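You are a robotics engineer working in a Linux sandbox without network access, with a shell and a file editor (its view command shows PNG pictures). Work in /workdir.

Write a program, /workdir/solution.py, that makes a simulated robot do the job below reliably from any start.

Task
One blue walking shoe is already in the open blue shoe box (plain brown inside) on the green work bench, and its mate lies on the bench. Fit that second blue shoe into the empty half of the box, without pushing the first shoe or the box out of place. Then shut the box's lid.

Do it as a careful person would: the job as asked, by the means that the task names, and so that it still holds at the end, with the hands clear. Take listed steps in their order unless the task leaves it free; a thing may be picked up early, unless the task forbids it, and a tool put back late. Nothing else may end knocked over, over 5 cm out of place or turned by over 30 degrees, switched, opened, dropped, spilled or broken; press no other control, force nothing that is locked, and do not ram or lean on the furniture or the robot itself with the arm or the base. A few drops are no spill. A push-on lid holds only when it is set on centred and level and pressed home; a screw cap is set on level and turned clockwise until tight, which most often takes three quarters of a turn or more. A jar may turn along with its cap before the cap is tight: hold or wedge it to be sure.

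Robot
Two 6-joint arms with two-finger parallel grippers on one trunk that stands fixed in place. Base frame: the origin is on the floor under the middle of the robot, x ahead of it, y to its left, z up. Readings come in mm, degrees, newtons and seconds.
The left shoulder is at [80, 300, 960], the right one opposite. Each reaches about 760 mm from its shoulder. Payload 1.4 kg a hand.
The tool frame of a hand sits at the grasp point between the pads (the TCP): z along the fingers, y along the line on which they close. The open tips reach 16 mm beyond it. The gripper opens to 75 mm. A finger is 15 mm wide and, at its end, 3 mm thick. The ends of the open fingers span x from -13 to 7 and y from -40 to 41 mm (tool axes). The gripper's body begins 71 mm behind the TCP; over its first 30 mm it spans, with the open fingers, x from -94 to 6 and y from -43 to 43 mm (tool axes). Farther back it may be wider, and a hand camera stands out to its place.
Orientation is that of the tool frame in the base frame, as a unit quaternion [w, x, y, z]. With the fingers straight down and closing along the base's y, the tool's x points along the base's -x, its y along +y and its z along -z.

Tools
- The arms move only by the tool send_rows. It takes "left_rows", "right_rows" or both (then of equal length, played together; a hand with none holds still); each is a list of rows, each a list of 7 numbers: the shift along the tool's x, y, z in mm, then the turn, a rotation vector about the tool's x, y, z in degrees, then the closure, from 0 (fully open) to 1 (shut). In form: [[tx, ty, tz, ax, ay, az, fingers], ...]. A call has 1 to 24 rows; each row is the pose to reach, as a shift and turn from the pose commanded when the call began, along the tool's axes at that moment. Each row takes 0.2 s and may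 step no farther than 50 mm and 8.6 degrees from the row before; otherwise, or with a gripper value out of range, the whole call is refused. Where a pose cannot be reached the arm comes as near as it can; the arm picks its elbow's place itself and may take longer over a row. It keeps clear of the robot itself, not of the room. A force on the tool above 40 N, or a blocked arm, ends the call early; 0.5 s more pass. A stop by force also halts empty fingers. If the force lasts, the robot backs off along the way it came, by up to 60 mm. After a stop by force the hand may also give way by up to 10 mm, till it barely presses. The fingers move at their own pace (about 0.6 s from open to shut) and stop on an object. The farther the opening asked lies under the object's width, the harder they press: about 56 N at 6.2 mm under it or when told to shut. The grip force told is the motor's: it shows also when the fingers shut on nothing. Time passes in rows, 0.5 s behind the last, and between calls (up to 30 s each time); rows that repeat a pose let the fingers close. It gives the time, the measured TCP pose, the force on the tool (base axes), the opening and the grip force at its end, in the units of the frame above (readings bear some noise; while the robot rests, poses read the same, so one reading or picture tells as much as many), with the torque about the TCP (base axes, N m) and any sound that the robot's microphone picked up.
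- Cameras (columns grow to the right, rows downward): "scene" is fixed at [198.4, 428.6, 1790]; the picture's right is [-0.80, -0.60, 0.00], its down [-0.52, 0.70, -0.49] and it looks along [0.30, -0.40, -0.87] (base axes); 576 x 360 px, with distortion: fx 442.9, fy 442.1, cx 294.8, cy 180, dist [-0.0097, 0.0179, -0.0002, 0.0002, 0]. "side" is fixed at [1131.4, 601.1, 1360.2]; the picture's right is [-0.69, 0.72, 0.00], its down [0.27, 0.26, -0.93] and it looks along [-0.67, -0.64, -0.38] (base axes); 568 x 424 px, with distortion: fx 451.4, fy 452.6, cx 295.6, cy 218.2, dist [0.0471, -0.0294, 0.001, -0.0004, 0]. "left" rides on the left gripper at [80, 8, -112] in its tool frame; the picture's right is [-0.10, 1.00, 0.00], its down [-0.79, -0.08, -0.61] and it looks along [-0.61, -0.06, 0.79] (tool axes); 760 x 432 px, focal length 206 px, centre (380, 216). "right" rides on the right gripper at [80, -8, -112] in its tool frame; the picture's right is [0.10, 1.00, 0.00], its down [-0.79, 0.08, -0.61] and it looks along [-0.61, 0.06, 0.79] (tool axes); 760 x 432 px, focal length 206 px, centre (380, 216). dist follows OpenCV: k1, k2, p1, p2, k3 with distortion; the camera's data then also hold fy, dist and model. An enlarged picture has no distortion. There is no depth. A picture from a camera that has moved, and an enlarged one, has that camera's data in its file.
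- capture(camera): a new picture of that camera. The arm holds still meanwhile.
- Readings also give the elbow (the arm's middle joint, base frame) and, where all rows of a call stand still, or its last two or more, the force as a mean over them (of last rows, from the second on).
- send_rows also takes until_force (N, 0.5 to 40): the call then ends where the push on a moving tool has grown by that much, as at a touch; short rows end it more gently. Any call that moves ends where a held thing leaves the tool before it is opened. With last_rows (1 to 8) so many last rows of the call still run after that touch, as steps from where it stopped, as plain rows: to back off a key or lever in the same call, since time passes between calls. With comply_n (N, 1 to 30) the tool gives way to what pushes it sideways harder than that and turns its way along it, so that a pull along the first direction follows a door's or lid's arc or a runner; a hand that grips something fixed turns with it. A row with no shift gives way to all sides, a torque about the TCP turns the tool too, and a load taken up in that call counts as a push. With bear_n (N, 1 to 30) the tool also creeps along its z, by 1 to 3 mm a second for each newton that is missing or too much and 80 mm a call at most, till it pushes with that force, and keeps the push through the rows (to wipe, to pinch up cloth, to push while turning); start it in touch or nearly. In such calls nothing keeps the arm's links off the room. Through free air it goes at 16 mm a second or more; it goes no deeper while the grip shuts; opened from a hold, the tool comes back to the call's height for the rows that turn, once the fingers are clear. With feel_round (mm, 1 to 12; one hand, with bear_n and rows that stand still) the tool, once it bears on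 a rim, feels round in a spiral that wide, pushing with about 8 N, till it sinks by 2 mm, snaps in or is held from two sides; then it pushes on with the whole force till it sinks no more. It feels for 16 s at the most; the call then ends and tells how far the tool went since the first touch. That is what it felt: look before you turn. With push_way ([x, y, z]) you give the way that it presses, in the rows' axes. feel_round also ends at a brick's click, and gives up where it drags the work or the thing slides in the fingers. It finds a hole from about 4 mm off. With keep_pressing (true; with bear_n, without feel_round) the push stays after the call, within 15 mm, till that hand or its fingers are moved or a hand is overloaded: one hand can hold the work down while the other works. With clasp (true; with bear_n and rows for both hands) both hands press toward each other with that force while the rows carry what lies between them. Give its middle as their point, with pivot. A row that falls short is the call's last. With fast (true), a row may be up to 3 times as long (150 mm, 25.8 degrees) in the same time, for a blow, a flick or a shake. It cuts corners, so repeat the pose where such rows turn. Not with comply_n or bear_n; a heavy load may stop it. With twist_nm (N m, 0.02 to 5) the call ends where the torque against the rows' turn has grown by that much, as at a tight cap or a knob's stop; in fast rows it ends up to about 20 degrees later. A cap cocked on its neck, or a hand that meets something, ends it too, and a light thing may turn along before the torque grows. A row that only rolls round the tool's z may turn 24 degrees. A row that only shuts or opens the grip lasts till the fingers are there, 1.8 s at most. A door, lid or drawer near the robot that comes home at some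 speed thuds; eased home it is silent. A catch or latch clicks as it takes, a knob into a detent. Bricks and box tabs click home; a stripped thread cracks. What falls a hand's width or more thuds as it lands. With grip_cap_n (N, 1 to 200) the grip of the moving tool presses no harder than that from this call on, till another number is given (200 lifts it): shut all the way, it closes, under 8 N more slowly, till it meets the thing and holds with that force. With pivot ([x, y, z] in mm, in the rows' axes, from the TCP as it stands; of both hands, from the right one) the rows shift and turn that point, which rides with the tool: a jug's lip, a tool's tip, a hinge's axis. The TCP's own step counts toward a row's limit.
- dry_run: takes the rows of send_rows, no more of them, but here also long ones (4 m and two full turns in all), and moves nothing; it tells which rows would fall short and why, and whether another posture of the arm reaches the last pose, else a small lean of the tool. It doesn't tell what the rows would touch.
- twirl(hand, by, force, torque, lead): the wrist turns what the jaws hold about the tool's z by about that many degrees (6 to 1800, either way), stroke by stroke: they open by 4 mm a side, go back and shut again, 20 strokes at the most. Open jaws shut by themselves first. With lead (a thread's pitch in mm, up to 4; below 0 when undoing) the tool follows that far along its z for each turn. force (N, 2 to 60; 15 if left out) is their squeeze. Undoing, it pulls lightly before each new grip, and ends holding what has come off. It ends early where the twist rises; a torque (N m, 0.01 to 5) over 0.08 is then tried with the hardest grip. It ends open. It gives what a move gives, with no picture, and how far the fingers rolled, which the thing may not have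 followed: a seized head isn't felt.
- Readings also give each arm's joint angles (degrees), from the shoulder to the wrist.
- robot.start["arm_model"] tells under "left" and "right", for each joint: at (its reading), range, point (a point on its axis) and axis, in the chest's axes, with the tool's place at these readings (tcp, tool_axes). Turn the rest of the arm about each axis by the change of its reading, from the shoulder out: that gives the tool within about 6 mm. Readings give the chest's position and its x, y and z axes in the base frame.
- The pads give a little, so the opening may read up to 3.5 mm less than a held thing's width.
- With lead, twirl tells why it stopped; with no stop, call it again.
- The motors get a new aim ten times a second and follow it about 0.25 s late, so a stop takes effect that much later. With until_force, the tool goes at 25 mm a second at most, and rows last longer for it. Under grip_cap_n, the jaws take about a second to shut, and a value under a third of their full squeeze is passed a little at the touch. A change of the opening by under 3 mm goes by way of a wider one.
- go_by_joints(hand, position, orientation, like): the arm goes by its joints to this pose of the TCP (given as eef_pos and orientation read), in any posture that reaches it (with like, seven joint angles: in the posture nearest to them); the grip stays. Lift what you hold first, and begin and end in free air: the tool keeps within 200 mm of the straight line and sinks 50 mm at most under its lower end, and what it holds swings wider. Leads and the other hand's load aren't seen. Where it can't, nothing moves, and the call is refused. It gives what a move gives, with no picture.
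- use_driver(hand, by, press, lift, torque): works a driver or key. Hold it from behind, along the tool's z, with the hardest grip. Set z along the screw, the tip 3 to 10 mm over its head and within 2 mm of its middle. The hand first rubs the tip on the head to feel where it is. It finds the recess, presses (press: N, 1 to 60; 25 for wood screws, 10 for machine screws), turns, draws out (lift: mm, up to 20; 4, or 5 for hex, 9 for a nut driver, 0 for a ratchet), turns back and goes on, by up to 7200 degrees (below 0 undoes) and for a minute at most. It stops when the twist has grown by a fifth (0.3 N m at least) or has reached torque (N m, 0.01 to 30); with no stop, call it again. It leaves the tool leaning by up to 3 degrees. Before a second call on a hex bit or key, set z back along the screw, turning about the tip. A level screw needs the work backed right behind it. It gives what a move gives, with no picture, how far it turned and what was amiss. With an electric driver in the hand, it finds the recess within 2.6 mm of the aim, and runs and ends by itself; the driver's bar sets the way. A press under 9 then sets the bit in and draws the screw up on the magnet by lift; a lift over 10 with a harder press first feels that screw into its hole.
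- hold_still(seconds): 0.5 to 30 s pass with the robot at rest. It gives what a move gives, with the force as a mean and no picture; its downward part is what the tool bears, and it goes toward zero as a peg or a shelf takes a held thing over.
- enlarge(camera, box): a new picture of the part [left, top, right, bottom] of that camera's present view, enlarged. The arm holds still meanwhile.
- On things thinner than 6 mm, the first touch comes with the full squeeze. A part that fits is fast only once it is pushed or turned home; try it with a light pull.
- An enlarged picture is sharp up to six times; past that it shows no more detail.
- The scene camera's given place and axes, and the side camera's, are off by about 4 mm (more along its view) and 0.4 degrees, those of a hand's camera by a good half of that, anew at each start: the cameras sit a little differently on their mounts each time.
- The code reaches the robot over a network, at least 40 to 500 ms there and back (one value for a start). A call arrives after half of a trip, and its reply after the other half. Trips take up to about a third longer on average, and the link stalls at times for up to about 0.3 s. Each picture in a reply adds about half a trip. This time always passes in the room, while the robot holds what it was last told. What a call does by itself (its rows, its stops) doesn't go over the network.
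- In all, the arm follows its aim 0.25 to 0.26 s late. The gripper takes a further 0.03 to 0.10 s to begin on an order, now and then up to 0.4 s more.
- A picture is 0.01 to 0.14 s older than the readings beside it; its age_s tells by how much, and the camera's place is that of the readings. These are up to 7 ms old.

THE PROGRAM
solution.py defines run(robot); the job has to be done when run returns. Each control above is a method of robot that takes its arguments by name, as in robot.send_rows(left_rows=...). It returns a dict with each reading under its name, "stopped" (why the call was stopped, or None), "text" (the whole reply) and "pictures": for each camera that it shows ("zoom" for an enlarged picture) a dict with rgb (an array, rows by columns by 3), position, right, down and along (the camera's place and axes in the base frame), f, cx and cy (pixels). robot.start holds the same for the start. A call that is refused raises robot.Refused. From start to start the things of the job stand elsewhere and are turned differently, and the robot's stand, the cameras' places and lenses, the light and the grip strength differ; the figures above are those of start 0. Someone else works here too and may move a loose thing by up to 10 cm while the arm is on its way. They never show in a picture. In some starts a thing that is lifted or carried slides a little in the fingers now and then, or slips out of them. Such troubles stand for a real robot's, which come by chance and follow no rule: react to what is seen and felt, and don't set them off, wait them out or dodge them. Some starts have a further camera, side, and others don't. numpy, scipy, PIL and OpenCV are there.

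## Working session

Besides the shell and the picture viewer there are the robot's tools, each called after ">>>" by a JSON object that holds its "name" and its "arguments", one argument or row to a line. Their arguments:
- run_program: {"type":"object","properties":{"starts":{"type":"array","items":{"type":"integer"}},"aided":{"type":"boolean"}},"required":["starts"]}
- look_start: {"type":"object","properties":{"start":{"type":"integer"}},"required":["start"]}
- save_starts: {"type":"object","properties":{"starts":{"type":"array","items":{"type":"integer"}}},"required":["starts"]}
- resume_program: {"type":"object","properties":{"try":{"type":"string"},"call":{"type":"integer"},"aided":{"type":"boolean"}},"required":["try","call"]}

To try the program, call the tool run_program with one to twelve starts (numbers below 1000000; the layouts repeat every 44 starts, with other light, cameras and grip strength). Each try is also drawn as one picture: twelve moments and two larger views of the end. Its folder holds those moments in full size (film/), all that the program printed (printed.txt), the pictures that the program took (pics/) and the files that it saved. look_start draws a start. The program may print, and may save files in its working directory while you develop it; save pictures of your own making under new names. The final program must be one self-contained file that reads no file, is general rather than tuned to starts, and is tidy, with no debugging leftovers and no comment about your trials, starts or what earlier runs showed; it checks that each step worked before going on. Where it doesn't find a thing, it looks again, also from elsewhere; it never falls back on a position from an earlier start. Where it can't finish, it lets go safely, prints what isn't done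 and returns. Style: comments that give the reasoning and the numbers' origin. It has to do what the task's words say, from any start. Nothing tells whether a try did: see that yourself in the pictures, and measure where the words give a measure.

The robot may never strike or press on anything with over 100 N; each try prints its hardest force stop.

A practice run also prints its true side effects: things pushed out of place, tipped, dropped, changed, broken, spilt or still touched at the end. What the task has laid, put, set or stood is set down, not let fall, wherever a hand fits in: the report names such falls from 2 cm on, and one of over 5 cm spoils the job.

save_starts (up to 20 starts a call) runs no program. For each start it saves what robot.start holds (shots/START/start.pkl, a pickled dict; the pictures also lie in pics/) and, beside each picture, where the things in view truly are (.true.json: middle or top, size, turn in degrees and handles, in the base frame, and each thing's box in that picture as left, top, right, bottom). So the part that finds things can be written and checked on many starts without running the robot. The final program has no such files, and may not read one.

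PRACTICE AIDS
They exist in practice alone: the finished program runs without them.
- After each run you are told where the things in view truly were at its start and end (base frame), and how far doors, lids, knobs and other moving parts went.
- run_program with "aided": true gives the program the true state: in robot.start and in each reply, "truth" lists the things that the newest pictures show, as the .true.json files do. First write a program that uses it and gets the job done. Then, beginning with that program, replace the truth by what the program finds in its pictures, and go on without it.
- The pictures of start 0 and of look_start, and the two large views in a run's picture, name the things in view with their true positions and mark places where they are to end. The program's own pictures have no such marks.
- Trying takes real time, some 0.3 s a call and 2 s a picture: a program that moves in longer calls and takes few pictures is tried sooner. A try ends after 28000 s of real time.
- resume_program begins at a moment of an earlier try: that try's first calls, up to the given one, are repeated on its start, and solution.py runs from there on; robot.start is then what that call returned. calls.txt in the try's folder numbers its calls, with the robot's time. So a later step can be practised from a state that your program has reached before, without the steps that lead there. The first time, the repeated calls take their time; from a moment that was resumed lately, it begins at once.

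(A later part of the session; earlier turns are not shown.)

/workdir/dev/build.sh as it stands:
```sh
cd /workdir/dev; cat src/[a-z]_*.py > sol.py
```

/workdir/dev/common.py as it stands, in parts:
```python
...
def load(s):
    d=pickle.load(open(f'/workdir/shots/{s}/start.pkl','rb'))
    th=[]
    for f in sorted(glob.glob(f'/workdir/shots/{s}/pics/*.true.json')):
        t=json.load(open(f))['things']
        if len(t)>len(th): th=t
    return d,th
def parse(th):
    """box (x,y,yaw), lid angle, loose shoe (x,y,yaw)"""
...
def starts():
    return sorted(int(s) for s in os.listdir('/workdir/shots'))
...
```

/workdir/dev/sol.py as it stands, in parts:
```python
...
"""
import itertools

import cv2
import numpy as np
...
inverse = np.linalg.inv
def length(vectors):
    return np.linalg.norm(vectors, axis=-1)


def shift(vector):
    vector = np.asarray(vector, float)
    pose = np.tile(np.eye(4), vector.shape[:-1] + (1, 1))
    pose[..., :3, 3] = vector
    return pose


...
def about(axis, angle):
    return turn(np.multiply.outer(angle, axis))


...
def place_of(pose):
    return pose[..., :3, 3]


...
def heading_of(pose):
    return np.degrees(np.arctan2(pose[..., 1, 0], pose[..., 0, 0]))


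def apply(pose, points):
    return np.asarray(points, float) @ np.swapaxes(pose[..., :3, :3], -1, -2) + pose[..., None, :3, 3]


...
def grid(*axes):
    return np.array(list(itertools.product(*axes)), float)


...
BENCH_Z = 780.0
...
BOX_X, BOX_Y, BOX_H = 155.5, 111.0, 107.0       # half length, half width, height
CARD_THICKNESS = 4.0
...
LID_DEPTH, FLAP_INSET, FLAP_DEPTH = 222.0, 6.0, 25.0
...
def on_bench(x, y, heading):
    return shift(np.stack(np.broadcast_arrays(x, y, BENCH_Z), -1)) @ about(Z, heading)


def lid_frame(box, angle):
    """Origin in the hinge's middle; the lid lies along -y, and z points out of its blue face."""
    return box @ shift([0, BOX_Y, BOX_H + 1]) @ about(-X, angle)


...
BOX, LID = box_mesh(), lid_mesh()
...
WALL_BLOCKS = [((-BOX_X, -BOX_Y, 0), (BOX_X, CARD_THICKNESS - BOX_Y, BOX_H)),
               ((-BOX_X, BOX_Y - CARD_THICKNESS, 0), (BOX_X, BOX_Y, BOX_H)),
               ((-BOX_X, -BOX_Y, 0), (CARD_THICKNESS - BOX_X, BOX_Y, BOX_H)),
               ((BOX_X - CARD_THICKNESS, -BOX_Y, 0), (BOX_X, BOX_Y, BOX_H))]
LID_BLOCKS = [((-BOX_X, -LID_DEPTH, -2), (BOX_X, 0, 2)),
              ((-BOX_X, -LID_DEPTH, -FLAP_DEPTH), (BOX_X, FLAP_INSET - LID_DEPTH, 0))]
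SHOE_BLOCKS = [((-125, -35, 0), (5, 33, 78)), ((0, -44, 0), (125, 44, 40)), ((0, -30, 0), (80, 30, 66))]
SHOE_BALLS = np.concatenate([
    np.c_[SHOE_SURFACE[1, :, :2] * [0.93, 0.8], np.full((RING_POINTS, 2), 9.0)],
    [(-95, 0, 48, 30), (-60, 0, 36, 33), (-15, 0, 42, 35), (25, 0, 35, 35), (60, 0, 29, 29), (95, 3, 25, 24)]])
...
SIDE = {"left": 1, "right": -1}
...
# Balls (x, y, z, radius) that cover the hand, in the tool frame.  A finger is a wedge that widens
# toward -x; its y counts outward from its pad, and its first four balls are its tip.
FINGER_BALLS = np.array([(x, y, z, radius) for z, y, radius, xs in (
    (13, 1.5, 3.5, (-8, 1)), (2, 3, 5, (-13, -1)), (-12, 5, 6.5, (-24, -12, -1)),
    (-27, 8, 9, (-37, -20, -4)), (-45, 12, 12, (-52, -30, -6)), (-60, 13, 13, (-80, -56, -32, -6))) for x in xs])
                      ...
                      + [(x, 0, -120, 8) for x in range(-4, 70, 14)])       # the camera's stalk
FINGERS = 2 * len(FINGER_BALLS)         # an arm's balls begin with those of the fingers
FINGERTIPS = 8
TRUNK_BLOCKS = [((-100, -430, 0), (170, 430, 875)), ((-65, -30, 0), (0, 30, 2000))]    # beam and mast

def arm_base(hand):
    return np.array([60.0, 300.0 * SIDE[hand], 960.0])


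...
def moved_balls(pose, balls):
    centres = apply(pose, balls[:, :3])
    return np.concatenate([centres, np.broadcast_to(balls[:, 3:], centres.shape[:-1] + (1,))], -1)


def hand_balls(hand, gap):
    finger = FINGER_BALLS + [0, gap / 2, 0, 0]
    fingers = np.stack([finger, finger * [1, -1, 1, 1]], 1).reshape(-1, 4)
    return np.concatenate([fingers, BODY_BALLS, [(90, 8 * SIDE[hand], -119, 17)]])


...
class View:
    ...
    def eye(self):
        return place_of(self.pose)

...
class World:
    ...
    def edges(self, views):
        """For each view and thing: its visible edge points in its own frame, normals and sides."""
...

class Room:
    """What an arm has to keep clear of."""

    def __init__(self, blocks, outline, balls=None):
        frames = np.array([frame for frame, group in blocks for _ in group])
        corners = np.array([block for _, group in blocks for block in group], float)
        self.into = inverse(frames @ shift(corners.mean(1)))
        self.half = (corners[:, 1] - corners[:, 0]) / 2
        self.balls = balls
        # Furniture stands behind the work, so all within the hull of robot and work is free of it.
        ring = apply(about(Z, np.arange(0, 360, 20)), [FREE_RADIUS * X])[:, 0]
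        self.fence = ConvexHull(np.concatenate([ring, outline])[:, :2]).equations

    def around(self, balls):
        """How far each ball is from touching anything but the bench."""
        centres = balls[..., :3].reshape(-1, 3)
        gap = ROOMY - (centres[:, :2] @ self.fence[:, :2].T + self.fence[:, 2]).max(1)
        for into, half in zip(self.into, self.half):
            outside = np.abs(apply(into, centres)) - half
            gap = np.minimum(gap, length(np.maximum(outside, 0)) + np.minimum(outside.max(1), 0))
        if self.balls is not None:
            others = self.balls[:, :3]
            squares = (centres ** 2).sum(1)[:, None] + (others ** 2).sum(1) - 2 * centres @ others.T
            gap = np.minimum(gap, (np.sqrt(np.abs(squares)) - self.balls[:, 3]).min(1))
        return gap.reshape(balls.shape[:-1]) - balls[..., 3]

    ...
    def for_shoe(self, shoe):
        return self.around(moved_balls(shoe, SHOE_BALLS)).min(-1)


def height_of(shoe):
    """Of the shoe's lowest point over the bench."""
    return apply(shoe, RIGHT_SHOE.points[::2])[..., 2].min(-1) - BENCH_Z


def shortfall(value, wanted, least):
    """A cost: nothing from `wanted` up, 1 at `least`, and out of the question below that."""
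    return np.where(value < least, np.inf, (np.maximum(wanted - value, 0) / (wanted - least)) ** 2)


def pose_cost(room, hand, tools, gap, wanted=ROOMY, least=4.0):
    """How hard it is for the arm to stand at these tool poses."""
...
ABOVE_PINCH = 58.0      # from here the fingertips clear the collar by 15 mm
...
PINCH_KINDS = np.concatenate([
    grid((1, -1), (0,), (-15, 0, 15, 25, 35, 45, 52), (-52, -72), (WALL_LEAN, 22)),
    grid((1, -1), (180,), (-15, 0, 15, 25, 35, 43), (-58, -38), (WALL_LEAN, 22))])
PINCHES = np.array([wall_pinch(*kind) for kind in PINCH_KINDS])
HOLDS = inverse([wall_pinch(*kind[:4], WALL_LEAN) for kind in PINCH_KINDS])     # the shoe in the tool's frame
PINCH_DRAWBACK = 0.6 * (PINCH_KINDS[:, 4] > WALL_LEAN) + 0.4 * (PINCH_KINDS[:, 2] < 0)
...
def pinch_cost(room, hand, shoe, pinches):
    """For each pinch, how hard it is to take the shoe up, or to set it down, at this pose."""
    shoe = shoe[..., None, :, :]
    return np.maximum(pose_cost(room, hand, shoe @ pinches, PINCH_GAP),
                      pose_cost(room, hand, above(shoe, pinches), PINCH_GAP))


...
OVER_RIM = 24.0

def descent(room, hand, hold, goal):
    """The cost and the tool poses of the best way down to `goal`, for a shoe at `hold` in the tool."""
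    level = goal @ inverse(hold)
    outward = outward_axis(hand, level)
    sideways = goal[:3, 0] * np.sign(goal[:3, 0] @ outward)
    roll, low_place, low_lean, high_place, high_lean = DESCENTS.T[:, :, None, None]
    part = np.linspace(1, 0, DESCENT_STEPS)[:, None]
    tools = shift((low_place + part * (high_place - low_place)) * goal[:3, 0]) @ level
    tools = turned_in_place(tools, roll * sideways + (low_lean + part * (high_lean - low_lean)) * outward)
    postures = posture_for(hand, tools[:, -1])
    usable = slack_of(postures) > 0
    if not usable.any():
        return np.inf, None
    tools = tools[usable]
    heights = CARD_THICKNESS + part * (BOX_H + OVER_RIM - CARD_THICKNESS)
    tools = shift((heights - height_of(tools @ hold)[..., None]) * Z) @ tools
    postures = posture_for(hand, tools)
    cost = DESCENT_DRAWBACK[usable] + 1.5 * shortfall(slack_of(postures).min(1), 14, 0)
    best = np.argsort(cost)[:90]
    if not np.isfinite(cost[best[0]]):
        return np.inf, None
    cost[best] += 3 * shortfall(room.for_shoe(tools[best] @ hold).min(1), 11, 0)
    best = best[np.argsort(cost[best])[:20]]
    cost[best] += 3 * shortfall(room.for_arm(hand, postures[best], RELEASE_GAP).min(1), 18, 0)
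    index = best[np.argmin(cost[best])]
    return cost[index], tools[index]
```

```bash
cd /workdir/dev; cat feas.py; cat x2.py; python3 -c "
from common import *
for s in starts():
    d,th=load(s);b,l,g=parse(th);print(s,b.round(0),round(l),g.round(0), list(d['pictures']))
"
```

```text
from sol import *
from common import *
import time
for s,la in [(0,150),(2,150),(3,150),(3,100),(6,150),(16,150),(21,150),(24,150),(27,150),(30,150),(30,100),(4,100),(17,100),(19,100),(20,100),(28,100)]:
    d,th=load(s); b,l,g=parse(th); box=on_bench(*b); first=box@shift([3,53,4]); shoe=on_bench(*g); lid=lid_frame(box,la)
    room=Room([(np.eye(4),TRUNK_BLOCKS),(box,WALL_BLOCKS),(lid,LID_BLOCKS),(first,SHOE_BLOCKS)],np.r_[apply(box,BOX.points),apply(lid,LID.points)])
    t=time.time();o='%2d %d'%(s,la)
    for h in SIDE:
        pk=pinch_cost(room,h,shoe,PINCHES)+PINCH_DRAWBACK
        pl=np.repeat([min(descent(room,h,H,box@shift([0,-49,4])@about(Z,a))[0] for a in (0,180)) for H in HOLDS[::2]],2)
        o+=' | %s pick %d/%.1f %s place %d/%.1f %s direct %.1f'%(h[0],np.isfinite(pk).sum(),pk.min(),PINCH_KINDS[pk.argmin()].astype(int).tolist() if pk.min()<99 else '',np.isfinite(pl).sum(),pl.min(),PINCH_KINDS[pl.argmin(),:4].astype(int).tolist() if pl.min()<99 else '',(pk+pl).min())
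    print(o.replace(', ',','))
print(time.time()-t)
def run(robot):
    B=Bot(robot);h='left'
    b=[t for t in robot.start['truth'] if t['name']=='blue shoe box' and 'centre' in t][0]
    X=flat(*b['centre'][:2],b['yaw'])
    def P(a,x=-140,r=170):
        a=np.radians(a);return X@pose(turn([0,0,-8])@turn([0,100,0]),(x,111-r*np.cos(a),108+r*np.sin(a)))
    B.grip(h,1.)
    B.go(h,pose(turn([0,170,0]),(270,300,930)),joint=True,say=False)
    print(ik(h,P(160,-200)))
    B.go(h,P(160,-200),joint=True);B.go(h,P(160),step=10)
    cur=160
    for a in (140,120,105,95,85,75,60,45,30):
        B.rows(h,[P(u) for u in np.linspace(cur,a,12)]);l1=lid(B.snap('push','scene'))
        if a in(120,):B.snap('push',h)
        B.rows(h,[P(u) for u in np.linspace(a,a+10,4)]);robot.hold_still(seconds=2);cur=a+10
        l2=lid(B.snap('back','side'));print(a,l1,l2,B.s[h+'_contact_force'],[v for k,v in B.s.items() if 'sound' in k])
        if l2[0]<15:break
    B.snap('end','side',X[:3,3],230)
    B.save()
0 [645. 181. 142.] 150 [ 576. -236. -118.] ['scene', 'right', 'left', 'side']
1 [568. -85.  21.] 150 [ 498. -432.  164.] ['scene', 'right', 'left', 'side']
2 [ 586.   78. -177.] 150 [ 483. -281. -161.] ['scene', 'right', 'left', 'side']
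3 [614. 127.  72.] 150 [ 482. -175.  -30.] ['scene', 'right', 'left', 'side']
4 [ 412. -128. -166.] 150 [ 346. -435.  101.] ['scene', 'right', 'left', 'side']
5 [488. -29. -53.] 150 [ 424. -340.  164.] ['scene', 'right', 'left', 'side']
6 [569. 368. 125.] 143 [675. -19.   5.] ['scene', 'right', 'left', 'side']
7 [599.  -7.   9.] 150 [ 509. -271.  -23.] ['scene', 'right', 'left', 'side']
8 [626.  38.  24.] 150 [ 525. -335.   -6.] ['scene', 'right', 'left', 'side']
9 [516. -26.   8.] 150 [ 386. -429.   49.] ['scene', 'right', 'left', 'side']
10 [611.  13.   9.] 150 [ 534. -299.   25.] ['scene', 'right', 'left', 'side']
11 [495.  37.  -8.] 150 [ 383. -243.  -53.] ['scene', 'right', 'left', 'side']
12 [567.  56. -29.] 150 [ 438. -221.    5.] ['scene', 'right', 'left', 'side']
13 [506.  39. -86.] 150 [ 479. -208.  180.] ['scene', 'right', 'left', 'side']
14 [567.  34.  -9.] 150 [ 388. -243.   49.] ['scene', 'right', 'left', 'side']
15 [525. -56.  -7.] 150 [ 510. -330. -167.] ['scene', 'right', 'left', 'side']
16 [617.  56. -19.] 150 [ 588. -267.   87.] ['scene', 'right', 'left', 'side']
17 [600.  62. 175.] 150 [ 450. -194.  177.] ['scene', 'right', 'left', 'side']
18 [489.  -4.   3.] 150 [ 445. -281.  -79.] ['scene', 'right', 'left', 'side']
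19 [ 649. -139. -175.] 150 [ 516. -425.  -71.] ['scene', 'right', 'left', 'side']
20 [ 509.   10. -171.] 150 [ 471. -328.  -84.] ['scene', 'right', 'left', 'side']
21 [665. 135.  -7.] 150 [ 609. -256.  -11.] ['scene', 'right', 'left', 'side']
22 [604. -46.  46.] 150 [ 461. -394.   99.] ['scene', 'right', 'left', 'side']
23 [ 514.    7. -171.] 150 [ 478. -349.  142.] ['scene', 'right', 'left', 'side']
24 [587.  97. -14.] 150 [ 490. -212.  163.] ['scene', 'right', 'left', 'side']
25 [493. -57.  -7.] 150 [ 449. -396.  112.] ['scene', 'right', 'left', 'side']
26 [ 454. -122.  -90.] 150 [ 486. -366.  -14.] ['scene', 'right', 'left', 'side']
27 [606.  35. 174.] 150 [ 426. -399.   58.] ['scene', 'right', 'left', 'side']
28 [ 672.    1. -168.] 150 [ 589. -248.  157.] ['scene', 'right', 'left', 'side']
29 [ 530.   59. -123.] 150 [ 517. -330. -162.] ['scene', 'right', 'left', 'side']
30 [655. -15. 118.] 150 [ 415. -384. -131.] ['scene', 'right', 'left', 'side']
31 [665.  60.  25.] 150 [ 528. -280.  -47.] ['scene', 'right', 'left', 'side']
```

View /workdir/start0/pics/000_scene.png

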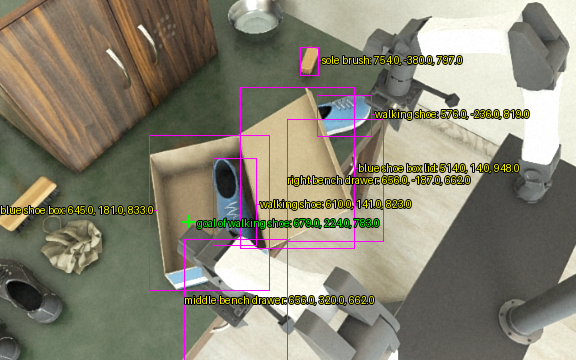

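```bash
cd /workdir/dev; export OMP_NUM_THREADS=1 OPENBLAS_NUM_THREADS=1; sh build.sh; time python3 feas.py; cat ../shots/0/pics/*scene.true.json | head -c 3000
```

```text
 0 150 | l pick 0/inf  place 44/0.4 [-1,0,52,-72] direct inf | r pick 7/0.4 [1,180,43,-38,7] place 0/inf  direct inf
 2 150 | l pick 0/inf  place 48/0.4 [1,180,43,-38] direct inf | r pick 5/1.0 [1,180,15,-38,7] place 26/0.5 [-1,0,52,-72] direct inf
 3 150 | l pick 24/0.0 [1,0,45,-52,7] place 0/inf  direct inf | r pick 52/0.0 [1,0,0,-52,7] place 10/3.5 [1,0,52,-72] direct 4.4
 3 100 | l pick 24/0.0 [1,0,45,-52,7] place 0/inf  direct inf | r pick 52/0.0 [1,0,0,-52,7] place 10/3.5 [1,0,52,-72] direct 4.4
 6 150 | l pick 5/0.8 [1,0,52,-72,7] place 72/1.3 [-1,0,35,-72] direct inf | r pick 16/0.0 [-1,0,45,-72,7] place 0/inf  direct inf
16 150 | l pick 0/inf  place 34/0.1 [1,0,35,-72] direct inf | r pick 15/0.6 [-1,0,0,-72,22] place 28/0.5 [1,0,45,-72] direct 2.8
21 150 | l pick 0/inf  place 24/0.3 [1,0,35,-72] direct inf | r pick 40/0.0 [1,0,25,-52,7] place 10/2.1 [1,0,52,-72] direct 2.7
24 150 | l pick 0/inf  place 44/0.1 [1,0,35,-72] direct inf | r pick 32/0.0 [1,180,25,-58,7] place 28/0.5 [1,0,45,-72] direct 1.8
27 150 | l pick 0/inf  place 40/0.4 [-1,0,52,-72] direct inf | r pick 81/0.0 [1,0,0,-52,7] place 24/0.6 [-1,0,52,-72] direct 1.3
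30 150 | l pick 0/inf  place 20/1.1 [-1,0,52,-72] direct inf | r pick 21/0.0 [1,180,43,-38,7] place 0/inf  direct inf
30 100 | l pick 0/inf  place 20/1.1 [-1,0,52,-72] direct inf | r pick 52/0.0 [1,180,0,-58,7] place 0/inf  direct inf
 4 100 | l pick 0/inf  place 80/0.3 [1,180,35,-38] direct inf | r pick 39/0.0 [1,180,0,-38,7] place 72/0.1 [1,180,15,-38] direct 0.1
17 100 | l pick 0/inf  place 44/0.4 [-1,0,52,-72] direct inf | r pick 36/0.0 [1,180,15,-58,7] place 24/0.9 [-1,0,52,-72] direct inf
19 100 | l pick 0/inf  place 12/1.0 [-1,0,52,-72] direct inf | r pick 20/0.0 [-1,0,15,-52,7] place 40/0.4 [-1,0,52,-72] direct 1.2
20 100 | l pick 0/inf  place 60/0.2 [1,180,35,-38] direct inf | r pick 48/0.0 [1,0,0,-52,7] place 56/0.4 [-1,0,52,-72] direct 0.8
28 100 | l pick 0/inf  place 20/0.5 [-1,0,52,-72] direct inf | r pick 14/0.0 [1,180,43,-58,7] place 20/0.4 [-1,0,52,-72] direct inf
1.5852868556976318
{"time_s": 0.0, "things": [{"name": "walking shoe", "centre": [576.0, -236.0, 819.0], "size": [250.0, 89.0, 78.0], "yaw": -118.0, "tilt": 0, "foot_top_z": [780.0, 858.0], "box": [317, 95, 371, 136]}, {"name": "blue shoe box", "top": [645.0, 181.0, 783.0], "size": [299.0, 210.0], "yaw": 142.0}, {"name": "blue shoe box lid", "centre": [514.0, 14.0, 948.0], "handles": [[465.0, -49.0, 994.0]], "moves": "turns", "axis": [0.79, -0.62, 0.0], "pivot": [577.0, 94.0, 888.0], "now": 150.0, "shut_open": [0.0, 150.0], "box": [240, 87, 354, 248]}, {"name": "walking shoe", "centre": [610.0, 141.0, 823.0], "size": [250.0, 89.0, 78.0], "yaw": 142.0, "tilt": 0, "foot_top_z": [784.0, 862.0], "box": [213, 158, 256, 245]}, {"name": "blue shoe box", "centre": [645.0, 181.0, 833.0], "size": [311.0, 222.0, 107.0], "yaw": 142.0, "tilt": 0, "foot_top_z": [780.0, 887.0], "box": [149, 135, 269, 290]}, {"name":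 "middle bench drawer", "centre": [656.0, 320.0, 662.0], "handles": [[469.0, 320.0, 677.0]], "moves": "slides", "axis": [-1.0, 0.0, 0.0], "now": 0.0, "shut_open": [0.0, 330.0], "box": [184, 239, 287, 364]}, {"name": "right bench drawer", "centre": [656.0, -187.0, 662.0], "handles": [[469.0, -187.0, 677.0]], "moves": "slides", "axis": [-1.0, 0.0, 0.0], "now": 0.0, "shut_open": [0.0, 330.0], "box": [287, 119, 383, 241]}, {"name": "sole brush", "centre": [754.0, -380.0, 797.0], "size": [95.0, 36.0, 34.0], "yaw": -70.0, "tilt": 0, "foot_top_z": [780.0, 814.0], "box": [300, 47, 318, 75]}]}
real	0m34.023s
user	0m32.479s
sys	0m1.323s
```

```bash
cd /workdir; cat runs/004_start7/printed.txt; cat dev/x1.py; ls runs/004_start7 runs/004_start7/film; head -30 runs/004_start7/calls.txt | cut -c1-200
```

```text
fk [0.1 0.1 0.3] [ 0.   0.1 -0.1  0.1 -0.1  0. ]
[-9.4 23.8 71.1 85.1 -0.  36.4]
 err [-0.9  1.1 -5.9] [0.2 1.  0.5] F [-2.0, 0.8, -3.4]; err [ 0.1 -0.3  0.7] [-0.  -0.1 -0.1] F [-0.9, -0.3, -1.4];
fk [-0.3  0.   0.1] [ 0.   0.  -0.1  0.1 -0.   0. ]
time_s: 6.2
left_eef_pos: [394.0, 300.8, 892.6]
left_orientation: [-0.007, -0.001, 1.0, -0.003]
left_contact_force: [-0.1, -0.4, 1.1]
left_mean force: [-0.08, 0.0, -0.26]
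left_moment: [-0.04, -0.02, -0.02]
left_finger_gap: 75.0
left_grip_force: 0.1
left_joint angles: [-0.3, 26.4, 0.0, 92.1, 62.3, 89.7, -0.2]
left_elbow: [197.0, 301.0, 1196.2]
right_eef_pos: [400.6, -330.4, 1002.3]
right_orientation: [0.002, 0.39, 0.921, 0.001]
right_contact_force: [1.0, 0.4, -1.0]
right_mean force: [0.19, 0.15, -1.21]
right_moment: [0.01, -0.03, 0.07]
right_finger_gap: 0.0
right_grip_force: 40.4
right_joint angles: [-9.5, 23.7, 0.0, 70.7, 85.3, 90.0, 36.4]
right_elbow: [184.0, -321.0, 1202.0]
right joints allow a turn about the tool's z of: [80.0, -160.0]
chest position: [-0.1, -0.1, 959.9]
chest axes: [[1.0, 0.0, 0.0], [0.0, 1.0, 0.0], [0.0, 0.0, 1.0]]
[  0.1  22.7  72.6  84.6   0.  -44.1]
 err [ 0.7 -1.1  1.4] [-0.  -0.5 -0.7] F [4.7, 0.9, 1.9]; err [ 1.  -0.2  1.2] [-0.2 -0.4 -0.2] F [3.5, -0.6, 1.7];
fk [ 0.1  0.1 -0. ] [ 0.  -0.   0.  -0.1 -0.1 -0. ]
[ 12.   20.1 121.8   3.7 -12.2  34.3]
 err [-1.3  1.  -1.2] [-0.1  0.8  0.6] F [4.5, 0.8, 2.0]; err [-1.4  0.9 -1. ] [0.  0.4 0.3] F [4.4, 0.0, 0.8];
 err [2.5 0.1 8. ] [ 0.2 -1.3  0. ] F [-0.2, -0.3, 2.2]; err [ 0.4 -0.3 -1.6] [-0.1 -0.3 -0.3] F [0.7, 1.0, 1.0];
 err [-0.7  0.3  1.1] [-0.   0.  -0.1] F [0.6, 0.2, 2.7]; err [-0.3 -1.  -0.4] [-0.1  0.2 -0.4] F [1.7, 1.6, 1.0];
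([509.0, -271.0, 819.0], -23.0, 0, [780.0, 858.0])
4.5 51.6
([509.0, -274.0, 821.0], -27.0, 3, [779.0, 862.0])
 err [-13.6  -0.1 -20.4] [ 0.4  4.  -0.1] F [-1.7, 0.3, -5.3]; err [-3.1  2.3 -1.8] [ 0.8  1.1 -0.2] F [5.1, 1.1, -3.5];
([503.0, -268.0, 872.0], -28.0, 6, [824.0, 920.0])
4.5
[2.8 0.7 2.7][3.4 1.6 3.9][2.9 1.9 1.5][ 0.1 -0.5  0.1][-1.6 -1.8 -1.8][-3.3 -1.3 -2.7]([507.0, -266.0, 876.0], -28.0, 6, [828.0, 923.0])
 err [3.1 0.3 8.3] [ 0.2 -0.7  0.1] F [-1.1, 0.1, 0.4];
 err [ 1.3 -1.2 -3.4] [-0.2 -0.7 -0.1] F [3.5, 0.1, -1.1];
([511.0, -265.0, 819.0], -27.0, 0, [780.0, 858.0])
def run(robot):
    B=Bot(robot);h='right'
    print('fk',(inv(B.T(h))@fk(h,B.q(h)))[:3,3],ik(h,B.T(h))-B.q(h))
    eye=robot.start['pictures']['side']['position']
    p=np.array([400,-330,1000.]);v=eye-(p+[0,0,80]);az=np.degrees(np.arctan2(v[1],v[0]))
    for yaw in (az,az+90):
        T=pose(turn([0,0,yaw])@turn([0,180,0]),p);print(ik(h,T));B.go(h,T,joint=True)
        print('fk',(inv(B.T(h))@fk(h,B.q(h)))[:3,3],ik(h,B.T(h))-B.q(h))
        B.snap('hand','side',p+[0,0,100],150)
        if yaw==az: B.grip(h,1.);print(B.s['text']);B.snap('hand','side',p+[0,0,100],150);B.snap('shut',h)
    B.grip(h,.5)
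    c,yaw,_,_=shoes(robot.start['truth'])[0];S=flat(c[0],c[1],yaw)
    G=pose(turn([10,0,0])@turn([0,180-35,0]),(-55,27,52))
    T=S@G;print(ik(h,T))
    up=lambda T,z:pose(t=(0,0,z))@T
    B.go(h,up(T,90),joint=True);B.snap('pre',h)
    B.go(h,up(T,45));B.snap('pre',h)
    B.go(h,T,step=10);B.snap('at',h);print(shoes(B.snap('at','side',T[:3,3]))[0])
    B.grip(h,1.);print(B.s['right_finger_gap'],B.s['right_grip_force']);print(shoes(B.snap('closed','side',T[:3,3]))[0])
    B.go(h,up(T,60),step=15);print(shoes(B.snap('up','side',T[:3,3]+[50,0,50]))[0]);B.snap('up',h);print(B.s['right_finger_gap'])
    for d in (2,2,2,-2,-2,-2):
        A=B.T(h);B.rows(h,[pose(t=(d,d,0))@A]);print((B.T(h)-A)[:3,3],end='')
    robot.hold_still(seconds=15);print(shoes(B.snap('up',h))[0])
    B.go(h,T,step=10,fix=0);B.grip(h,.6);B.go(h,up(T,60),fix=0);print(shoes(B.snap('end',h))[0])
    B.save()
runs/004_start7:
calls.txt
film
film.png
log.pkl
pics
printed.txt
solution.py

runs/004_start7/film:
00_0s.png
01_6s.png
02_12s.png
03_12s.png
04_20s.png
05_26s.png
06_32s.png
07_38s.png
08_57s.png
09_57s.png
10_63s.png
11_64s.png
1 2.7 s send_rows
2 3.8 s send_rows
3 4.2 s enlarge
4 6.2 s send_rows
5 6.5 s enlarge
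6 7.1 s capture
7 12.4 s send_rows
8 13.4 s send_rows
9 13.8 s enlarge
10 15.7 s send_rows
11 19.9 s send_rows
12 21.0 s send_rows
13 21.4 s capture
14 22.9 s send_rows
15 23.9 s send_rows
16 24.3 s capture
17 26.3 s send_rows
18 27.5 s send_rows
19 27.9 s capture
20 28.4 s enlarge
21 30.3 s send_rows
22 30.7 s enlarge
23 32.5 s send_rows
24 33.8 s send_rows
25 34.2 s enlarge
26 34.7 s capture
27 35.9 s send_rows
28 37.0 s send_rows
29 38.1 s send_rows
30 39.2 s send_rows
```

```bash
cd /workdir/dev; python3 - <<'E'
s=open('src/e_plan.py').read()
s=s.replace('''def descent(room, hand, hold, goal):
    """The cost and the tool poses of the best way down to `goal`, for a shoe at `hold` in the tool."""
''','''def descent(room, hand, hold, goal):
    """The cost and the tool poses of the best way down to `goal`, for a shoe at `hold` in the tool."""
    floor = goal[2, 3] - BENCH_Z
    top = BOX_H + OVER_RIM if floor > 0 else ABOVE_PINCH
''')
s=s.replace('''    heights = CARD_THICKNESS + part * (BOX_H + OVER_RIM - CARD_THICKNESS)
    tools = shift((heights - height_of(tools @ hold)[..., None]) * Z) @ tools
''','''    tools = shift((floor + part * (top - floor) - height_of(tools @ hold)[..., None]) * Z) @ tools
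''')
s=s.rstrip('\n')+'''


def best_descent(room, hand, hold, goals):
    return min((descent(room, hand, hold, goal) for goal in goals), key=lambda found: found[0])


Route = namedtuple("Route", "cost hand pinch stop")     # `stop` is a pose on the bench, or None for the box
EXTRA_STEP = 1.5        # the cost of setting the shoe down once more, or of raising the lid first


def best_route(room, shoe, goals, spots):
    """The first leg of the cheapest way into the box, with up to two stops at `spots` on the bench."""
    def pinch_costs(poses):
        return np.concatenate([pinch_cost(room, hand, poses, PINCHES) + PINCH_DRAWBACK for hand in SIDE], -1)

    take = pinch_costs(shoe)
    if not np.isfinite(take).any():
        return Route(np.inf, None, None, None)
    # Pinches come in pairs that differ only in their lean, and so end in the same hold.
    finish = np.repeat([best_descent(room, hand, hold, goals)[0] for hand in SIDE for hold in HOLDS[::2]], 2)
    onward = finish
    if (take + finish).min() > take.min() + EXTRA_STEP + finish.min() and len(spots):
        there = np.concatenate([pinch_costs(part) for part in np.array_split(spots, len(spots) // 50 + 1)])
        for _ in range(2):
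            by_stop = there + EXTRA_STEP + (there + onward).min(1, keepdims=True)
            onward = np.minimum(finish, by_stop.min(0))
    best = np.argmin(take + onward)
    stop = spots[by_stop[:, best].argmin()] if onward[best] < finish[best] else None
    return Route(take[best] + onward[best], list(SIDE)[best // len(PINCHES)], best % len(PINCHES), stop)


# ---------------------------------------------------------------------------------------------
# Ways to swing the lid.  The box is so light that a hand holding the lid would drag it about, so
# the shut fingers only push on the lid's outer face, where it is free to slide and to give way.
# ---------------------------------------------------------------------------------------------

# Where the fingertip pushes, as x and the distance from the hinge: 28 mm inside the lid's edges.
PUSH_POINTS = np.concatenate([grid((-127, 127), (70, 110, 150, 190)), grid((-70, 0, 70), (190,))])
# The hand's bearing against the line from its shoulder, its angle from straight up, and its roll.
PUSH_KINDS = grid(np.arange(-80, 81, 20), np.arange(60, 181, 15), np.arange(-105, 106, 35))
PUSH_TURNS = about(Z, PUSH_KINDS[:, 0]) @ about(Y, PUSH_KINDS[:, 1]) @ about(Z, PUSH_KINDS[:, 2])
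FINGERTIP = np.array([-3.0, 0.0, 13.0])
STAND_OFF = 40.0        # the fingertip begins and ends so far from the lid
PUSH_STEP = 8.0         # degrees of the lid from one planned pose to the next


def push_costs(room, hand, tools, lid):
    """How hard it is to stand at these poses with nothing but the fingers' ends near the lid."""
    cost = pose_cost(room, hand, tools, 0.0, least=8.0)
    usable = np.isfinite(cost)
    balls = moved_balls(tools[usable], hand_balls(hand, 0.0))
    gaps = block_gaps(balls[..., :3], lid, LID_BLOCKS) - balls[..., 3]
    cost[usable] += (shortfall(gaps[:, FINGERTIPS:FINGER_ENDS].min(1), 3, -9)
                     + shortfall(gaps[:, FINGER_ENDS:].min(1), 18, 0))
    return cost


def lid_push(room, hand, box, first, last):
    """The cost and the tool poses of the best push from one angle of the lid to another."""
    lids = lid_frame(box, np.linspace(first, last, int(abs(first - last) / PUSH_STEP) + 2))
    lids = np.concatenate([lids[:1], lids, lids[-1:]])
    heights = np.r_[STAND_OFF, np.full(len(lids) - 2, 6.0), STAND_OFF]
    # From one pose to the next the hand may turn to a neighbouring kind.
    apart = length((PUSH_KINDS[:, None] - PUSH_KINDS) / [20, 15, 35])
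    turning = np.where(apart < 1.5, 0.6 * apart ** 2, np.inf)
    best = np.inf, None
    for x, radius in PUSH_POINTS:
        total, steps = np.zeros(len(PUSH_TURNS)), []
        for lid, height in zip(lids, heights):
            tip = place_of(lid @ shift([x, -radius, height]))
            bearing = np.degrees(np.arctan2(*(tip - arm_base(hand))[1::-1]))
            tools = shift(tip) @ about(Z, bearing) @ PUSH_TURNS @ shift(-FINGERTIP)
            steps.append((tools, (total + turning).argmin(1)))
            total = (total + turning).min(1)
            alive = np.isfinite(total)
            if not alive.any():
                break
            total[alive] += push_costs(room, hand, tools[alive], lid)
        # Near the hinge a push takes more force, and an error of place makes more of an angle.
        cost, kind, way = total.min() / len(lids) + (50 / radius) ** 2, total.argmin(), []
        if cost < best[0]:
            for tools, came_from in steps[::-1]:
                way.insert(0, tools[kind])
                kind = came_from[kind]
            best = cost, np.array(way)
    return best


'''
s=s.replace('''class Room:
    """What an arm has to keep clear of."""

    def __init__(self, blocks, outline, balls=None):
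        frames = np.array([frame for frame, group in blocks for _ in group])
        corners = np.array([block for _, group in blocks for block in group], float)
        self.into = inverse(frames @ shift(corners.mean(1)))
        self.half = (corners[:, 1] - corners[:, 0]) / 2
        self.balls = balls
''','''def block_gaps(points, frame, blocks):
    """How far each point lies outside the nearest of these blocks."""
    local = apply(inverse(frame), points.reshape(-1, 3)).T
    gaps = np.full(local.shape[1], np.inf)
    for low, high in np.array(blocks)[..., None]:
        outside = np.maximum(low - local, local - high)
        gaps = np.minimum(gaps, np.sqrt((np.maximum(outside, 0) ** 2).sum(0)) + np.minimum(outside.max(0), 0))
    return gaps.reshape(points.shape[:-1])


class Room:
    """What an arm has to keep clear of."""

    def __init__(self, blocks, outline, balls=None):
        self.blocks, self.balls = blocks, balls
''')
s=s.replace('''        for into, half in zip(self.into, self.half):
            outside = np.abs(apply(into, centres)) - half
            gap = np.minimum(gap, length(np.maximum(outside, 0)) + np.minimum(outside.max(1), 0))
''','''        for frame, blocks in self.blocks:
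            gap = np.minimum(gap, block_gaps(centres, frame, blocks))
''')
open('src/e_plan.py','w').write(s)
s=open('src/c_arm.py').read()
s=s.replace('''FINGERS = 2 * len(FINGER_BALLS)         # an arm's balls begin with those of the fingers
FINGERTIPS = 8
''','''# An arm's balls begin with those of the fingers: so many for their tips, their last 35 mm, and all of them.
FINGERTIPS, FINGER_ENDS, FINGERS = 8, 14, 2 * len(FINGER_BALLS)
''').replace("its y counts outward from its pad, and its first four balls are its tip.","its y counts outward from its pad.")
open('src/c_arm.py','w').write(s)
s=open('src/a_geometry.py').read()
s=s.replace("import itertools\n","import itertools\nfrom collections import namedtuple\n")
open('src/a_geometry.py','w').write(s)
E
sed -i 's/local = apply(inverse(frame), points.reshape(-1, 3)).T/local = frame[:3, :3].T @ (points.reshape(-1, 3) - place_of(frame)).T/' src/e_plan.py
sh build.sh
cat > t_lid.py <<'E'
from sol import *
from common import *
import time,sys
np.set_printoptions(suppress=True,precision=0,linewidth=200)
for s in (list(map(int,sys.argv[1:])) or starts()):
    d,th=load(s); b,l,g=parse(th); box=on_bench(*b); first=box@shift([3,53,4]); lid=lid_frame(box,150)
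    room=Room([(np.eye(4),TRUNK_BLOCKS),(box,WALL_BLOCKS),(first,SHOE_BLOCKS)],np.r_[apply(box,BOX.points),apply(lid,LID.points)])
    t=time.time();o='%2d %s'%(s,b)
    for h in SIDE:
        c,w=lid_push(room,h,box,150,52)
        o+=' | %s %.2f'%(h[0],c)
        if w is not None: o+=' %s %s'%((inverse(lid)@w[1]@shift(FINGERTIP))[:2,3],(inverse(lid)@w[1])[:3,2]*10)
    print(o,flush=True)
print(time.time()-t)
E
cat > t_route.py <<'E'
from sol import *
from common import *
import time,sys
np.set_printoptions(suppress=True,precision=0,linewidth=200)
for s in (list(map(int,sys.argv[1:])) or starts()):
  for la in (150,100):
    d,th=load(s); b,l,g=parse(th); box=on_bench(*b); first=box@shift([3,53,4]); shoe=on_bench(*g); lid=lid_frame(box,la)
    room=Room([(np.eye(4),TRUNK_BLOCKS),(box,WALL_BLOCKS),(lid,LID_BLOCKS),(first,SHOE_BLOCKS)],np.r_[apply(box,BOX.points),apply(lid,LID.points)])
    dr=[t for t in th if 'drawer' in t['name']][0];e=np.array(dr['handles'][0]);ax=-np.array(dr['axis'])
    spots=on_bench(*grid(np.arange(280,720,35),np.arange(-480,481,40),np.arange(0,360,20)).T)
    ok=(((apply(spots,SHOE_BALLS[:,:3])-e)@ax).min(1)>15)&(room.for_shoe(spots)>25)&(room.for_shoe(shift(58*Z)@spots)>25)
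    t=time.time();r=best_route(room,shoe,box@shift([0,-49,4])@about(Z,[0,180]),spots[ok])
    print(s,la,e[0],ok.sum(),'%.2f'%r.cost,r.hand,r.hand and PINCH_KINDS[r.pinch],None if r.stop is None else (r.stop[:2,3],round(heading_of(r.stop))),'%.0fs'%(time.time()-t),flush=True)
E
export OMP_NUM_THREADS=1 OPENBLAS_NUM_THREADS=1; python3 t_route.py 0 2 3 6 16 17 21 28 30 > /tmp/r.txt 2>&1 & python3 t_lid.py; wait; cat /tmp/r.txt
```

```text
 0 [645. 181. 142.] | l 0.20 [ -70. -190.] [-8.  4. -5.] | r 0.14 [ 127. -190.] [ 3.  8. -5.]
 1 [568. -85.  21.] | l 0.11 [  -0. -190.] [ 2.  8. -5.] | r 0.48 [-127. -190.] [ 9.  4. -2.]
 2 [ 586.   78. -177.] | l 0.66 [ 127. -150.] [-5. -3.  8.] | r 0.15 [  70. -190.] [-7.  6. -4.]
 3 [614. 127.  72.] | l 0.20 [ 127. -190.] [ 1. 10. -3.] | r 0.13 [-127. -190.] [ 6.  7. -4.]
 4 [ 412. -128. -166.] | l inf | r 0.67 [ 127. -190.] [-10.   0.  -0.]
 5 [488. -29. -53.] | l 0.66 [-127. -150.] [10. -1.  0.] | r inf
 6 [569. 368. 125.] | l 0.13 [-127. -190.] [-4.  8. -5.] | r 0.29 [-127. -110.] [-1.  9. -5.]
 7 [599.  -7.   9.] | l 0.14 [  -0. -190.] [ 6.  7. -4.] | r 0.67 [-127. -150.] [10. -1.  0.]
 8 [626.  38.  24.] | l 0.11 [  -0. -190.] [ 4.  8. -5.] | r 0.48 [-127. -190.] [10.  1. -1.]
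 9 [516. -26.   8.] | l 0.14 [  70. -190.] [ 6.  7. -4.] | r 0.67 [-127. -150.] [ 5. -3.  8.]
10 [611.  13.   9.] | l 0.14 [ -70. -190.] [ 6.  7. -4.] | r 0.68 [-127. -150.] [ 4. -6.  7.]
11 [495.  37.  -8.] | l 0.35 [-127. -190.] [ 9.  4. -2.] | r 0.72 [-127. -150.] [ 6. -5.  6.]
12 [567.  56. -29.] | l 0.54 [-127. -150.] [10.  1. -1.] | r inf
13 [506.  39. -86.] | l 1.08 [-127.  -70.] [ 5. -4.  8.] | r 1.10 [127. -70.] [-5. -4.  8.]
14 [567.  34.  -9.] | l 0.29 [-127. -190.] [ 9.  4. -2.] | r 0.71 [-127. -150.] [ 4. -6.  7.]
15 [525. -56.  -7.] | l 0.18 [ -70. -190.] [ 7.  6. -3.] | r 0.68 [-127. -150.] [ 5. -6.  6.]
16 [617.  56. -19.] | l 0.39 [-127. -190.] [10.  2. -1.] | r inf
17 [600.  62. 175.] | l 0.59 [ 127. -150.] [-10.   2.  -1.] | r 0.13 [  70. -190.] [-6.  7. -4.]
18 [489.  -4.   3.] | l 0.16 [  70. -190.] [ 7.  6. -4.] | r 0.68 [-127. -150.] [ 5. -6.  6.]
19 [ 649. -139. -175.] | l inf | r 0.32 [ 127. -190.] [-9.  3. -2.]
20 [ 509.   10. -171.] | l 0.64 [ 127. -150.] [-4. -6.  7.] | r 0.26 [  70. -190.] [-8.  5. -3.]
21 [665. 135.  -7.] | l 0.33 [-127. -190.] [ 9.  3. -2.] | r inf
22 [604. -46.  46.] | l 0.14 [ 127. -190.] [ 3.  8. -5.] | r 0.18 [  70. -190.] [ 8.  3. -5.]
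23 [ 514.    7. -171.] | l 0.64 [ 127. -150.] [-4. -6.  7.] | r 0.26 [  70. -190.] [-8.  5. -3.]
24 [587.  97. -14.] | l 0.37 [-127. -190.] [10.  2. -1.] | r inf
25 [493. -57.  -7.] | l 0.18 [   0. -190.] [ 7.  6. -3.] | r 0.67 [-127. -150.] [ 4. -6.  7.]
26 [ 454. -122.  -90.] | l 0.65 [-127. -150.] [ 4. -6.  7.] | r 1.14 [127. -70.] [-4. -4.  8.]
27 [606.  35. 174.] | l 0.66 [ 127. -150.] [-10.  -1.   0.] | r 0.13 [  70. -190.] [-6.  7. -4.]
28 [ 672.    1. -168.] | l 1.13 [127. -70.] [-5. -6.  6.] | r 0.26 [  70. -190.] [-8.  3. -5.]
29 [ 530.   59. -123.] | l inf | r 0.68 [ 127. -150.] [-4. -6.  7.]
30 [655. -15. 118.] | l 0.14 [ 127. -190.] [-6.  7. -4.] | r 0.16 [-127. -190.] [-4.  8. -5.]
31 [665.  60.  25.] | l 0.11 [   0. -190.] [ 4.  8. -4.] | r 0.39 [-127. -190.] [10. -0. -3.]
0.6759355068206787
0 150 469.0 122 inf left [  1.   0. -15. -52.   7.] None 1s
0 100 469.0 149 3.15 right [  1. 180.  25. -58.  22.] (array([ 560., -120.]), -60) 1s
2 150 319.0 728 3.28 right [  1. 180.  15. -38.   7.] (array([ 385., -480.]), -100) 3s
2 100 319.0 734 1.88 right [  1. 180.  15. -38.   7.] (array([ 385., -160.]), 100) 3s
Traceback (most recent call last):
  File "/workdir/dev/t_route.py", line 9, in <module>
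    dr=[t for t in th if 'drawer' in t['name']][0];e=np.array(dr['handles'][0]);ax=-np.array(dr['axis'])
       ~~~~~~~~~~~~~~~~~~~~~~~~~~~~~~~~~~~~~~~~^^^
IndexError: list index out of range
```

```bash
cd /workdir/dev; python3 - <<'E'
s=open('src/e_plan.py').read()
s=s.replace("block_gaps(balls[..., :3], lid, LID_BLOCKS) - balls","block_gaps(balls[..., :3], lid, SOLID_LID) - balls")
s=s.replace('''PUSH_STEP = 8.0 ''','''SOLID_LID = [((-BOX_X, -LID_DEPTH, -FLAP_DEPTH), (BOX_X, 0, 2))]    # too thick to pass between a finger's balls
PUSH_STEP = 8.0 ''')
open('src/e_plan.py','w').write(s)
s=open('t_route.py').read()
s=s.replace("dr=[t for t in th if 'drawer' in t['name']][0]","dr=[t for f in glob.glob(f'/workdir/shots/{s}/pics/*.true.json') for t in json.load(open(f))['things'] if 'drawer' in t['name']]+[dict(handles=[[min(b[0]-200,g[0]-110),0,0]],axis=[-1,0,0])];dr=dr[0]")
open('t_route.py','w').write(s)
E
sh build.sh
export OMP_NUM_THREADS=1 OPENBLAS_NUM_THREADS=1; python3 t_route.py 3 6 16 17 21 28 30 > /tmp/r.txt 2>&1 & python3 t_lid.py 4 5 12 13 16 19 21 26 29; wait; cat /tmp/r.txt
```

```text
 4 [ 412. -128. -166.] | l inf | r 0.67 [ 127. -190.] [-10.   0.  -0.]
 5 [488. -29. -53.] | l 0.66 [-127. -150.] [10. -1.  0.] | r inf
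12 [567.  56. -29.] | l 0.54 [-127. -150.] [10.  1. -1.] | r inf
13 [506.  39. -86.] | l inf | r inf
16 [617.  56. -19.] | l 0.39 [-127. -190.] [10.  2. -1.] | r inf
19 [ 649. -139. -175.] | l inf | r 0.32 [ 127. -190.] [-9.  3. -2.]
21 [665. 135.  -7.] | l 0.33 [-127. -190.] [ 9.  3. -2.] | r inf
26 [ 454. -122.  -90.] | l inf | r inf
29 [ 530.   59. -123.] | l inf | r 0.74 [ 127. -110.] [-10.  -1.   0.]
0.17935991287231445
3 150 372.0 330 4.44 right [  1.   0.  45. -72.   7.] None 0s
3 100 372.0 345 4.44 right [  1.   0.  45. -72.   7.] None 0s
6 150 141.0 218 3.01 right [ -1.   0.  45. -72.   7.] (array([595.,  40.]), 20) 2s
6 100 141.0 306 inf left [  1.   0. -15. -52.   7.] None 2s
16 150 369.0 468 2.76 right [ -1. 180.  43. -38.  22.] None 2s
16 100 369.0 399 2.76 right [ -1. 180.  43. -38.  22.] None 2s
17 150 269.0 1055 inf None None None 0s
17 100 269.0 1101 1.92 right [  1. 180.  15. -58.   7.] (array([ 350., -160.]), 100) 4s
21 150 369.0 647 1.77 right [  1.   0.  25. -52.   7.] (array([ 490., -160.]), -60) 2s
21 100 369.0 555 1.77 right [  1.   0.  25. -52.   7.] (array([ 490., -160.]), -60) 2s
28 150 369.0 583 inf None None None 0s
28 100 369.0 490 2.07 right [  1. 180.  43. -38.   7.] (array([ 455., -200.]), -80) 2s
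30 150 319.0 767 3.22 right [ -1. 180.  43. -38.   7.] (array([385., 160.]), -100) 3s
30 100 319.0 871 3.06 right [  1. 180.   0. -58.   7.] (array([ 385., -280.]), -80) 3s
```

```bash
cd /workdir/dev; python3 - <<'E'
s=open('src/e_plan.py').read()
a=s.index('# Where the fingertip pushes');b=s.index('def lid_push')
s=s[:a]+'''# Where the fingertip goes, as x and the distance from the hinge: some 25 mm inside the lid's edges.
PUSH_POINTS = np.concatenate([grid((-131, 131), (75, 100, 130, 160, 190)), grid((-70, 0, 70), (190,))])
# The hand's bearing against the line from its shoulder, its angle from straight up, and its roll.
PUSH_KIND_STEPS = (15, 12, 30)
PUSH_KINDS = grid(range(-5, 6), range(5, 16), range(-4, 5)) * PUSH_KIND_STEPS
PUSH_TURNS = about(Z, PUSH_KINDS[:, 0]) @ about(Y, PUSH_KINDS[:, 1]) @ about(Z, PUSH_KINDS[:, 2])
FINGERTIP = np.array([-3.0, 0.0, 13.0])
STAND_OFF = 35.0        # the fingers begin and end so far from the lid
PUSH_STEP = 8.0         # degrees of the lid from one planned pose to the next
SOLID_LID = [((-BOX_X, -LID_DEPTH, -FLAP_DEPTH), (BOX_X, 0, 2))]    # too thick to pass between a finger's balls


def laid_on_lid(room, hand, tools, lid, height):
    """Moves tools, with their tips in the lid's plane, out till the fingers lie on it, and `height` more.

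    Gives them with their costs.  Fingers that point away from the face meet the lid at its edge; if they
    do so steeply, it slides off them.
    """
    balls = moved_balls(inverse(lid) @ tools, hand_balls(hand, 0.0))
    x, y, z, radius = np.moveaxis(balls[:, :FINGERS], -1, 0)
    lift = np.where((np.abs(x) < BOX_X + radius / 2) & (y > -LID_DEPTH - radius / 2), radius + 2 - z, 0).max(1)
    body = block_gaps(balls[:, FINGERS:, :3] + lift[:, None, None] * Z, np.eye(4), SOLID_LID) - balls[:, FINGERS:, 3]
    tools = shift(np.outer(lift + height, lid[:3, 2])) @ tools
    return tools, (pose_cost(room, hand, tools, 0.0, least=8.0) + shortfall(-lift, -10, -32)
                   + shortfall(body.min(1), 18, 4))


'''+s[b:]
s=s.replace("np.full(len(lids) - 2, 6.0)","np.zeros(len(lids) - 2)").replace("/ [20, 15, 35])","/ PUSH_KIND_STEPS)").replace("0.6 * apart ** 2","0.4 * apart ** 2")
s=s.replace('''            total[alive] += push_costs(room, hand, tools[alive], lid)
''','''            tools[alive], costs = laid_on_lid(room, hand, tools[alive], lid, height)
            total[alive] += costs
''')
open('src/e_plan.py','w').write(s)
s=open('src/c_arm.py').read()
s=s.replace('''# An arm's balls begin with those of the fingers: so many for their tips, their last 35 mm, and all of them.
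FINGERTIPS, FINGER_ENDS, FINGERS = 8, 14, 2 * len(FINGER_BALLS)
''','''FINGERS = 2 * len(FINGER_BALLS)         # an arm's balls begin with those of the fingers
''')
open('src/c_arm.py','w').write(s)
s=open('t_lid.py').read()
s=s.replace("[:2,3],(inverse(lid)@w[1])[:3,2]*10","[:3,3],(inverse(lid)@w[1])[:3,2]*10")
open('t_lid.py','w').write(s)
E
sh build.sh
cat > t_lid2.py <<'E'
from sol import *
for x,y in ((450,-100),(550,0),(600,60),(650,0),(660,150)):
  o=''
  for yaw in range(-180,1,20):
    box=on_bench(x,y,yaw); first=box@shift([3,53,4]); lid=lid_frame(box,150)
    room=Room([(np.eye(4),TRUNK_BLOCKS),(box,WALL_BLOCKS),(first,SHOE_BLOCKS)],np.r_[apply(box,BOX.points),apply(lid,LID.points)])
    o+=' %4.1f'%min(lid_push(room,h,box,150,52)[0] for h in SIDE)
  print(x,y,o)
E
export OMP_NUM_THREADS=1 OPENBLAS_NUM_THREADS=1; python3 t_lid2.py > /tmp/r.txt 2>&1 & python3 t_lid.py 4 5 12 13 16 19 21 26 29; wait; cat /tmp/r.txt
```

```text
 4 [ 412. -128. -166.] | l inf | r 0.11 [ 131. -190.   18.] [-9.  3.  2.]
 5 [488. -29. -53.] | l 0.14 [-131. -190.   15.] [10. -3.  1.] | r inf
12 [567.  56. -29.] | l 0.12 [-131. -160.   17.] [10.  0.  1.] | r inf
13 [506.  39. -86.] | l 0.89 [-131. -100.   24.] [ 7. -6.  4.] | r inf
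16 [617.  56. -19.] | l 0.08 [-131. -190.   15.] [10.  1.  1.] | r inf
19 [ 649. -139. -175.] | l inf | r 0.07 [ 131. -190.   14.] [-10.   2.   0.]
21 [665. 135.  -7.] | l 0.07 [-131. -190.   14.] [10.  2.  0.] | r inf
26 [ 454. -122.  -90.] | l 0.45 [-131. -130.   19.] [ 8. -5.  2.] | r inf
29 [ 530.   59. -123.] | l inf | r 0.20 [ 131. -160.   18.] [-8. -5.  2.]
0.8633501529693604
450 -100   0.1  0.1  0.2  0.3  0.7  0.2  0.1  0.1  0.1  0.1
550 0   0.1  0.1  0.1  0.3  0.7  0.7  0.3  0.1  0.1  0.1
600 60   0.1  0.1  0.1  0.3  inf  inf  0.5  0.2  0.1  0.1
650 0   0.1  0.1  0.2  0.5  inf  inf  0.5  0.2  0.1  0.1
660 150   0.1  0.1  0.1  0.7  inf  inf  0.9  0.3  0.2  0.1
```

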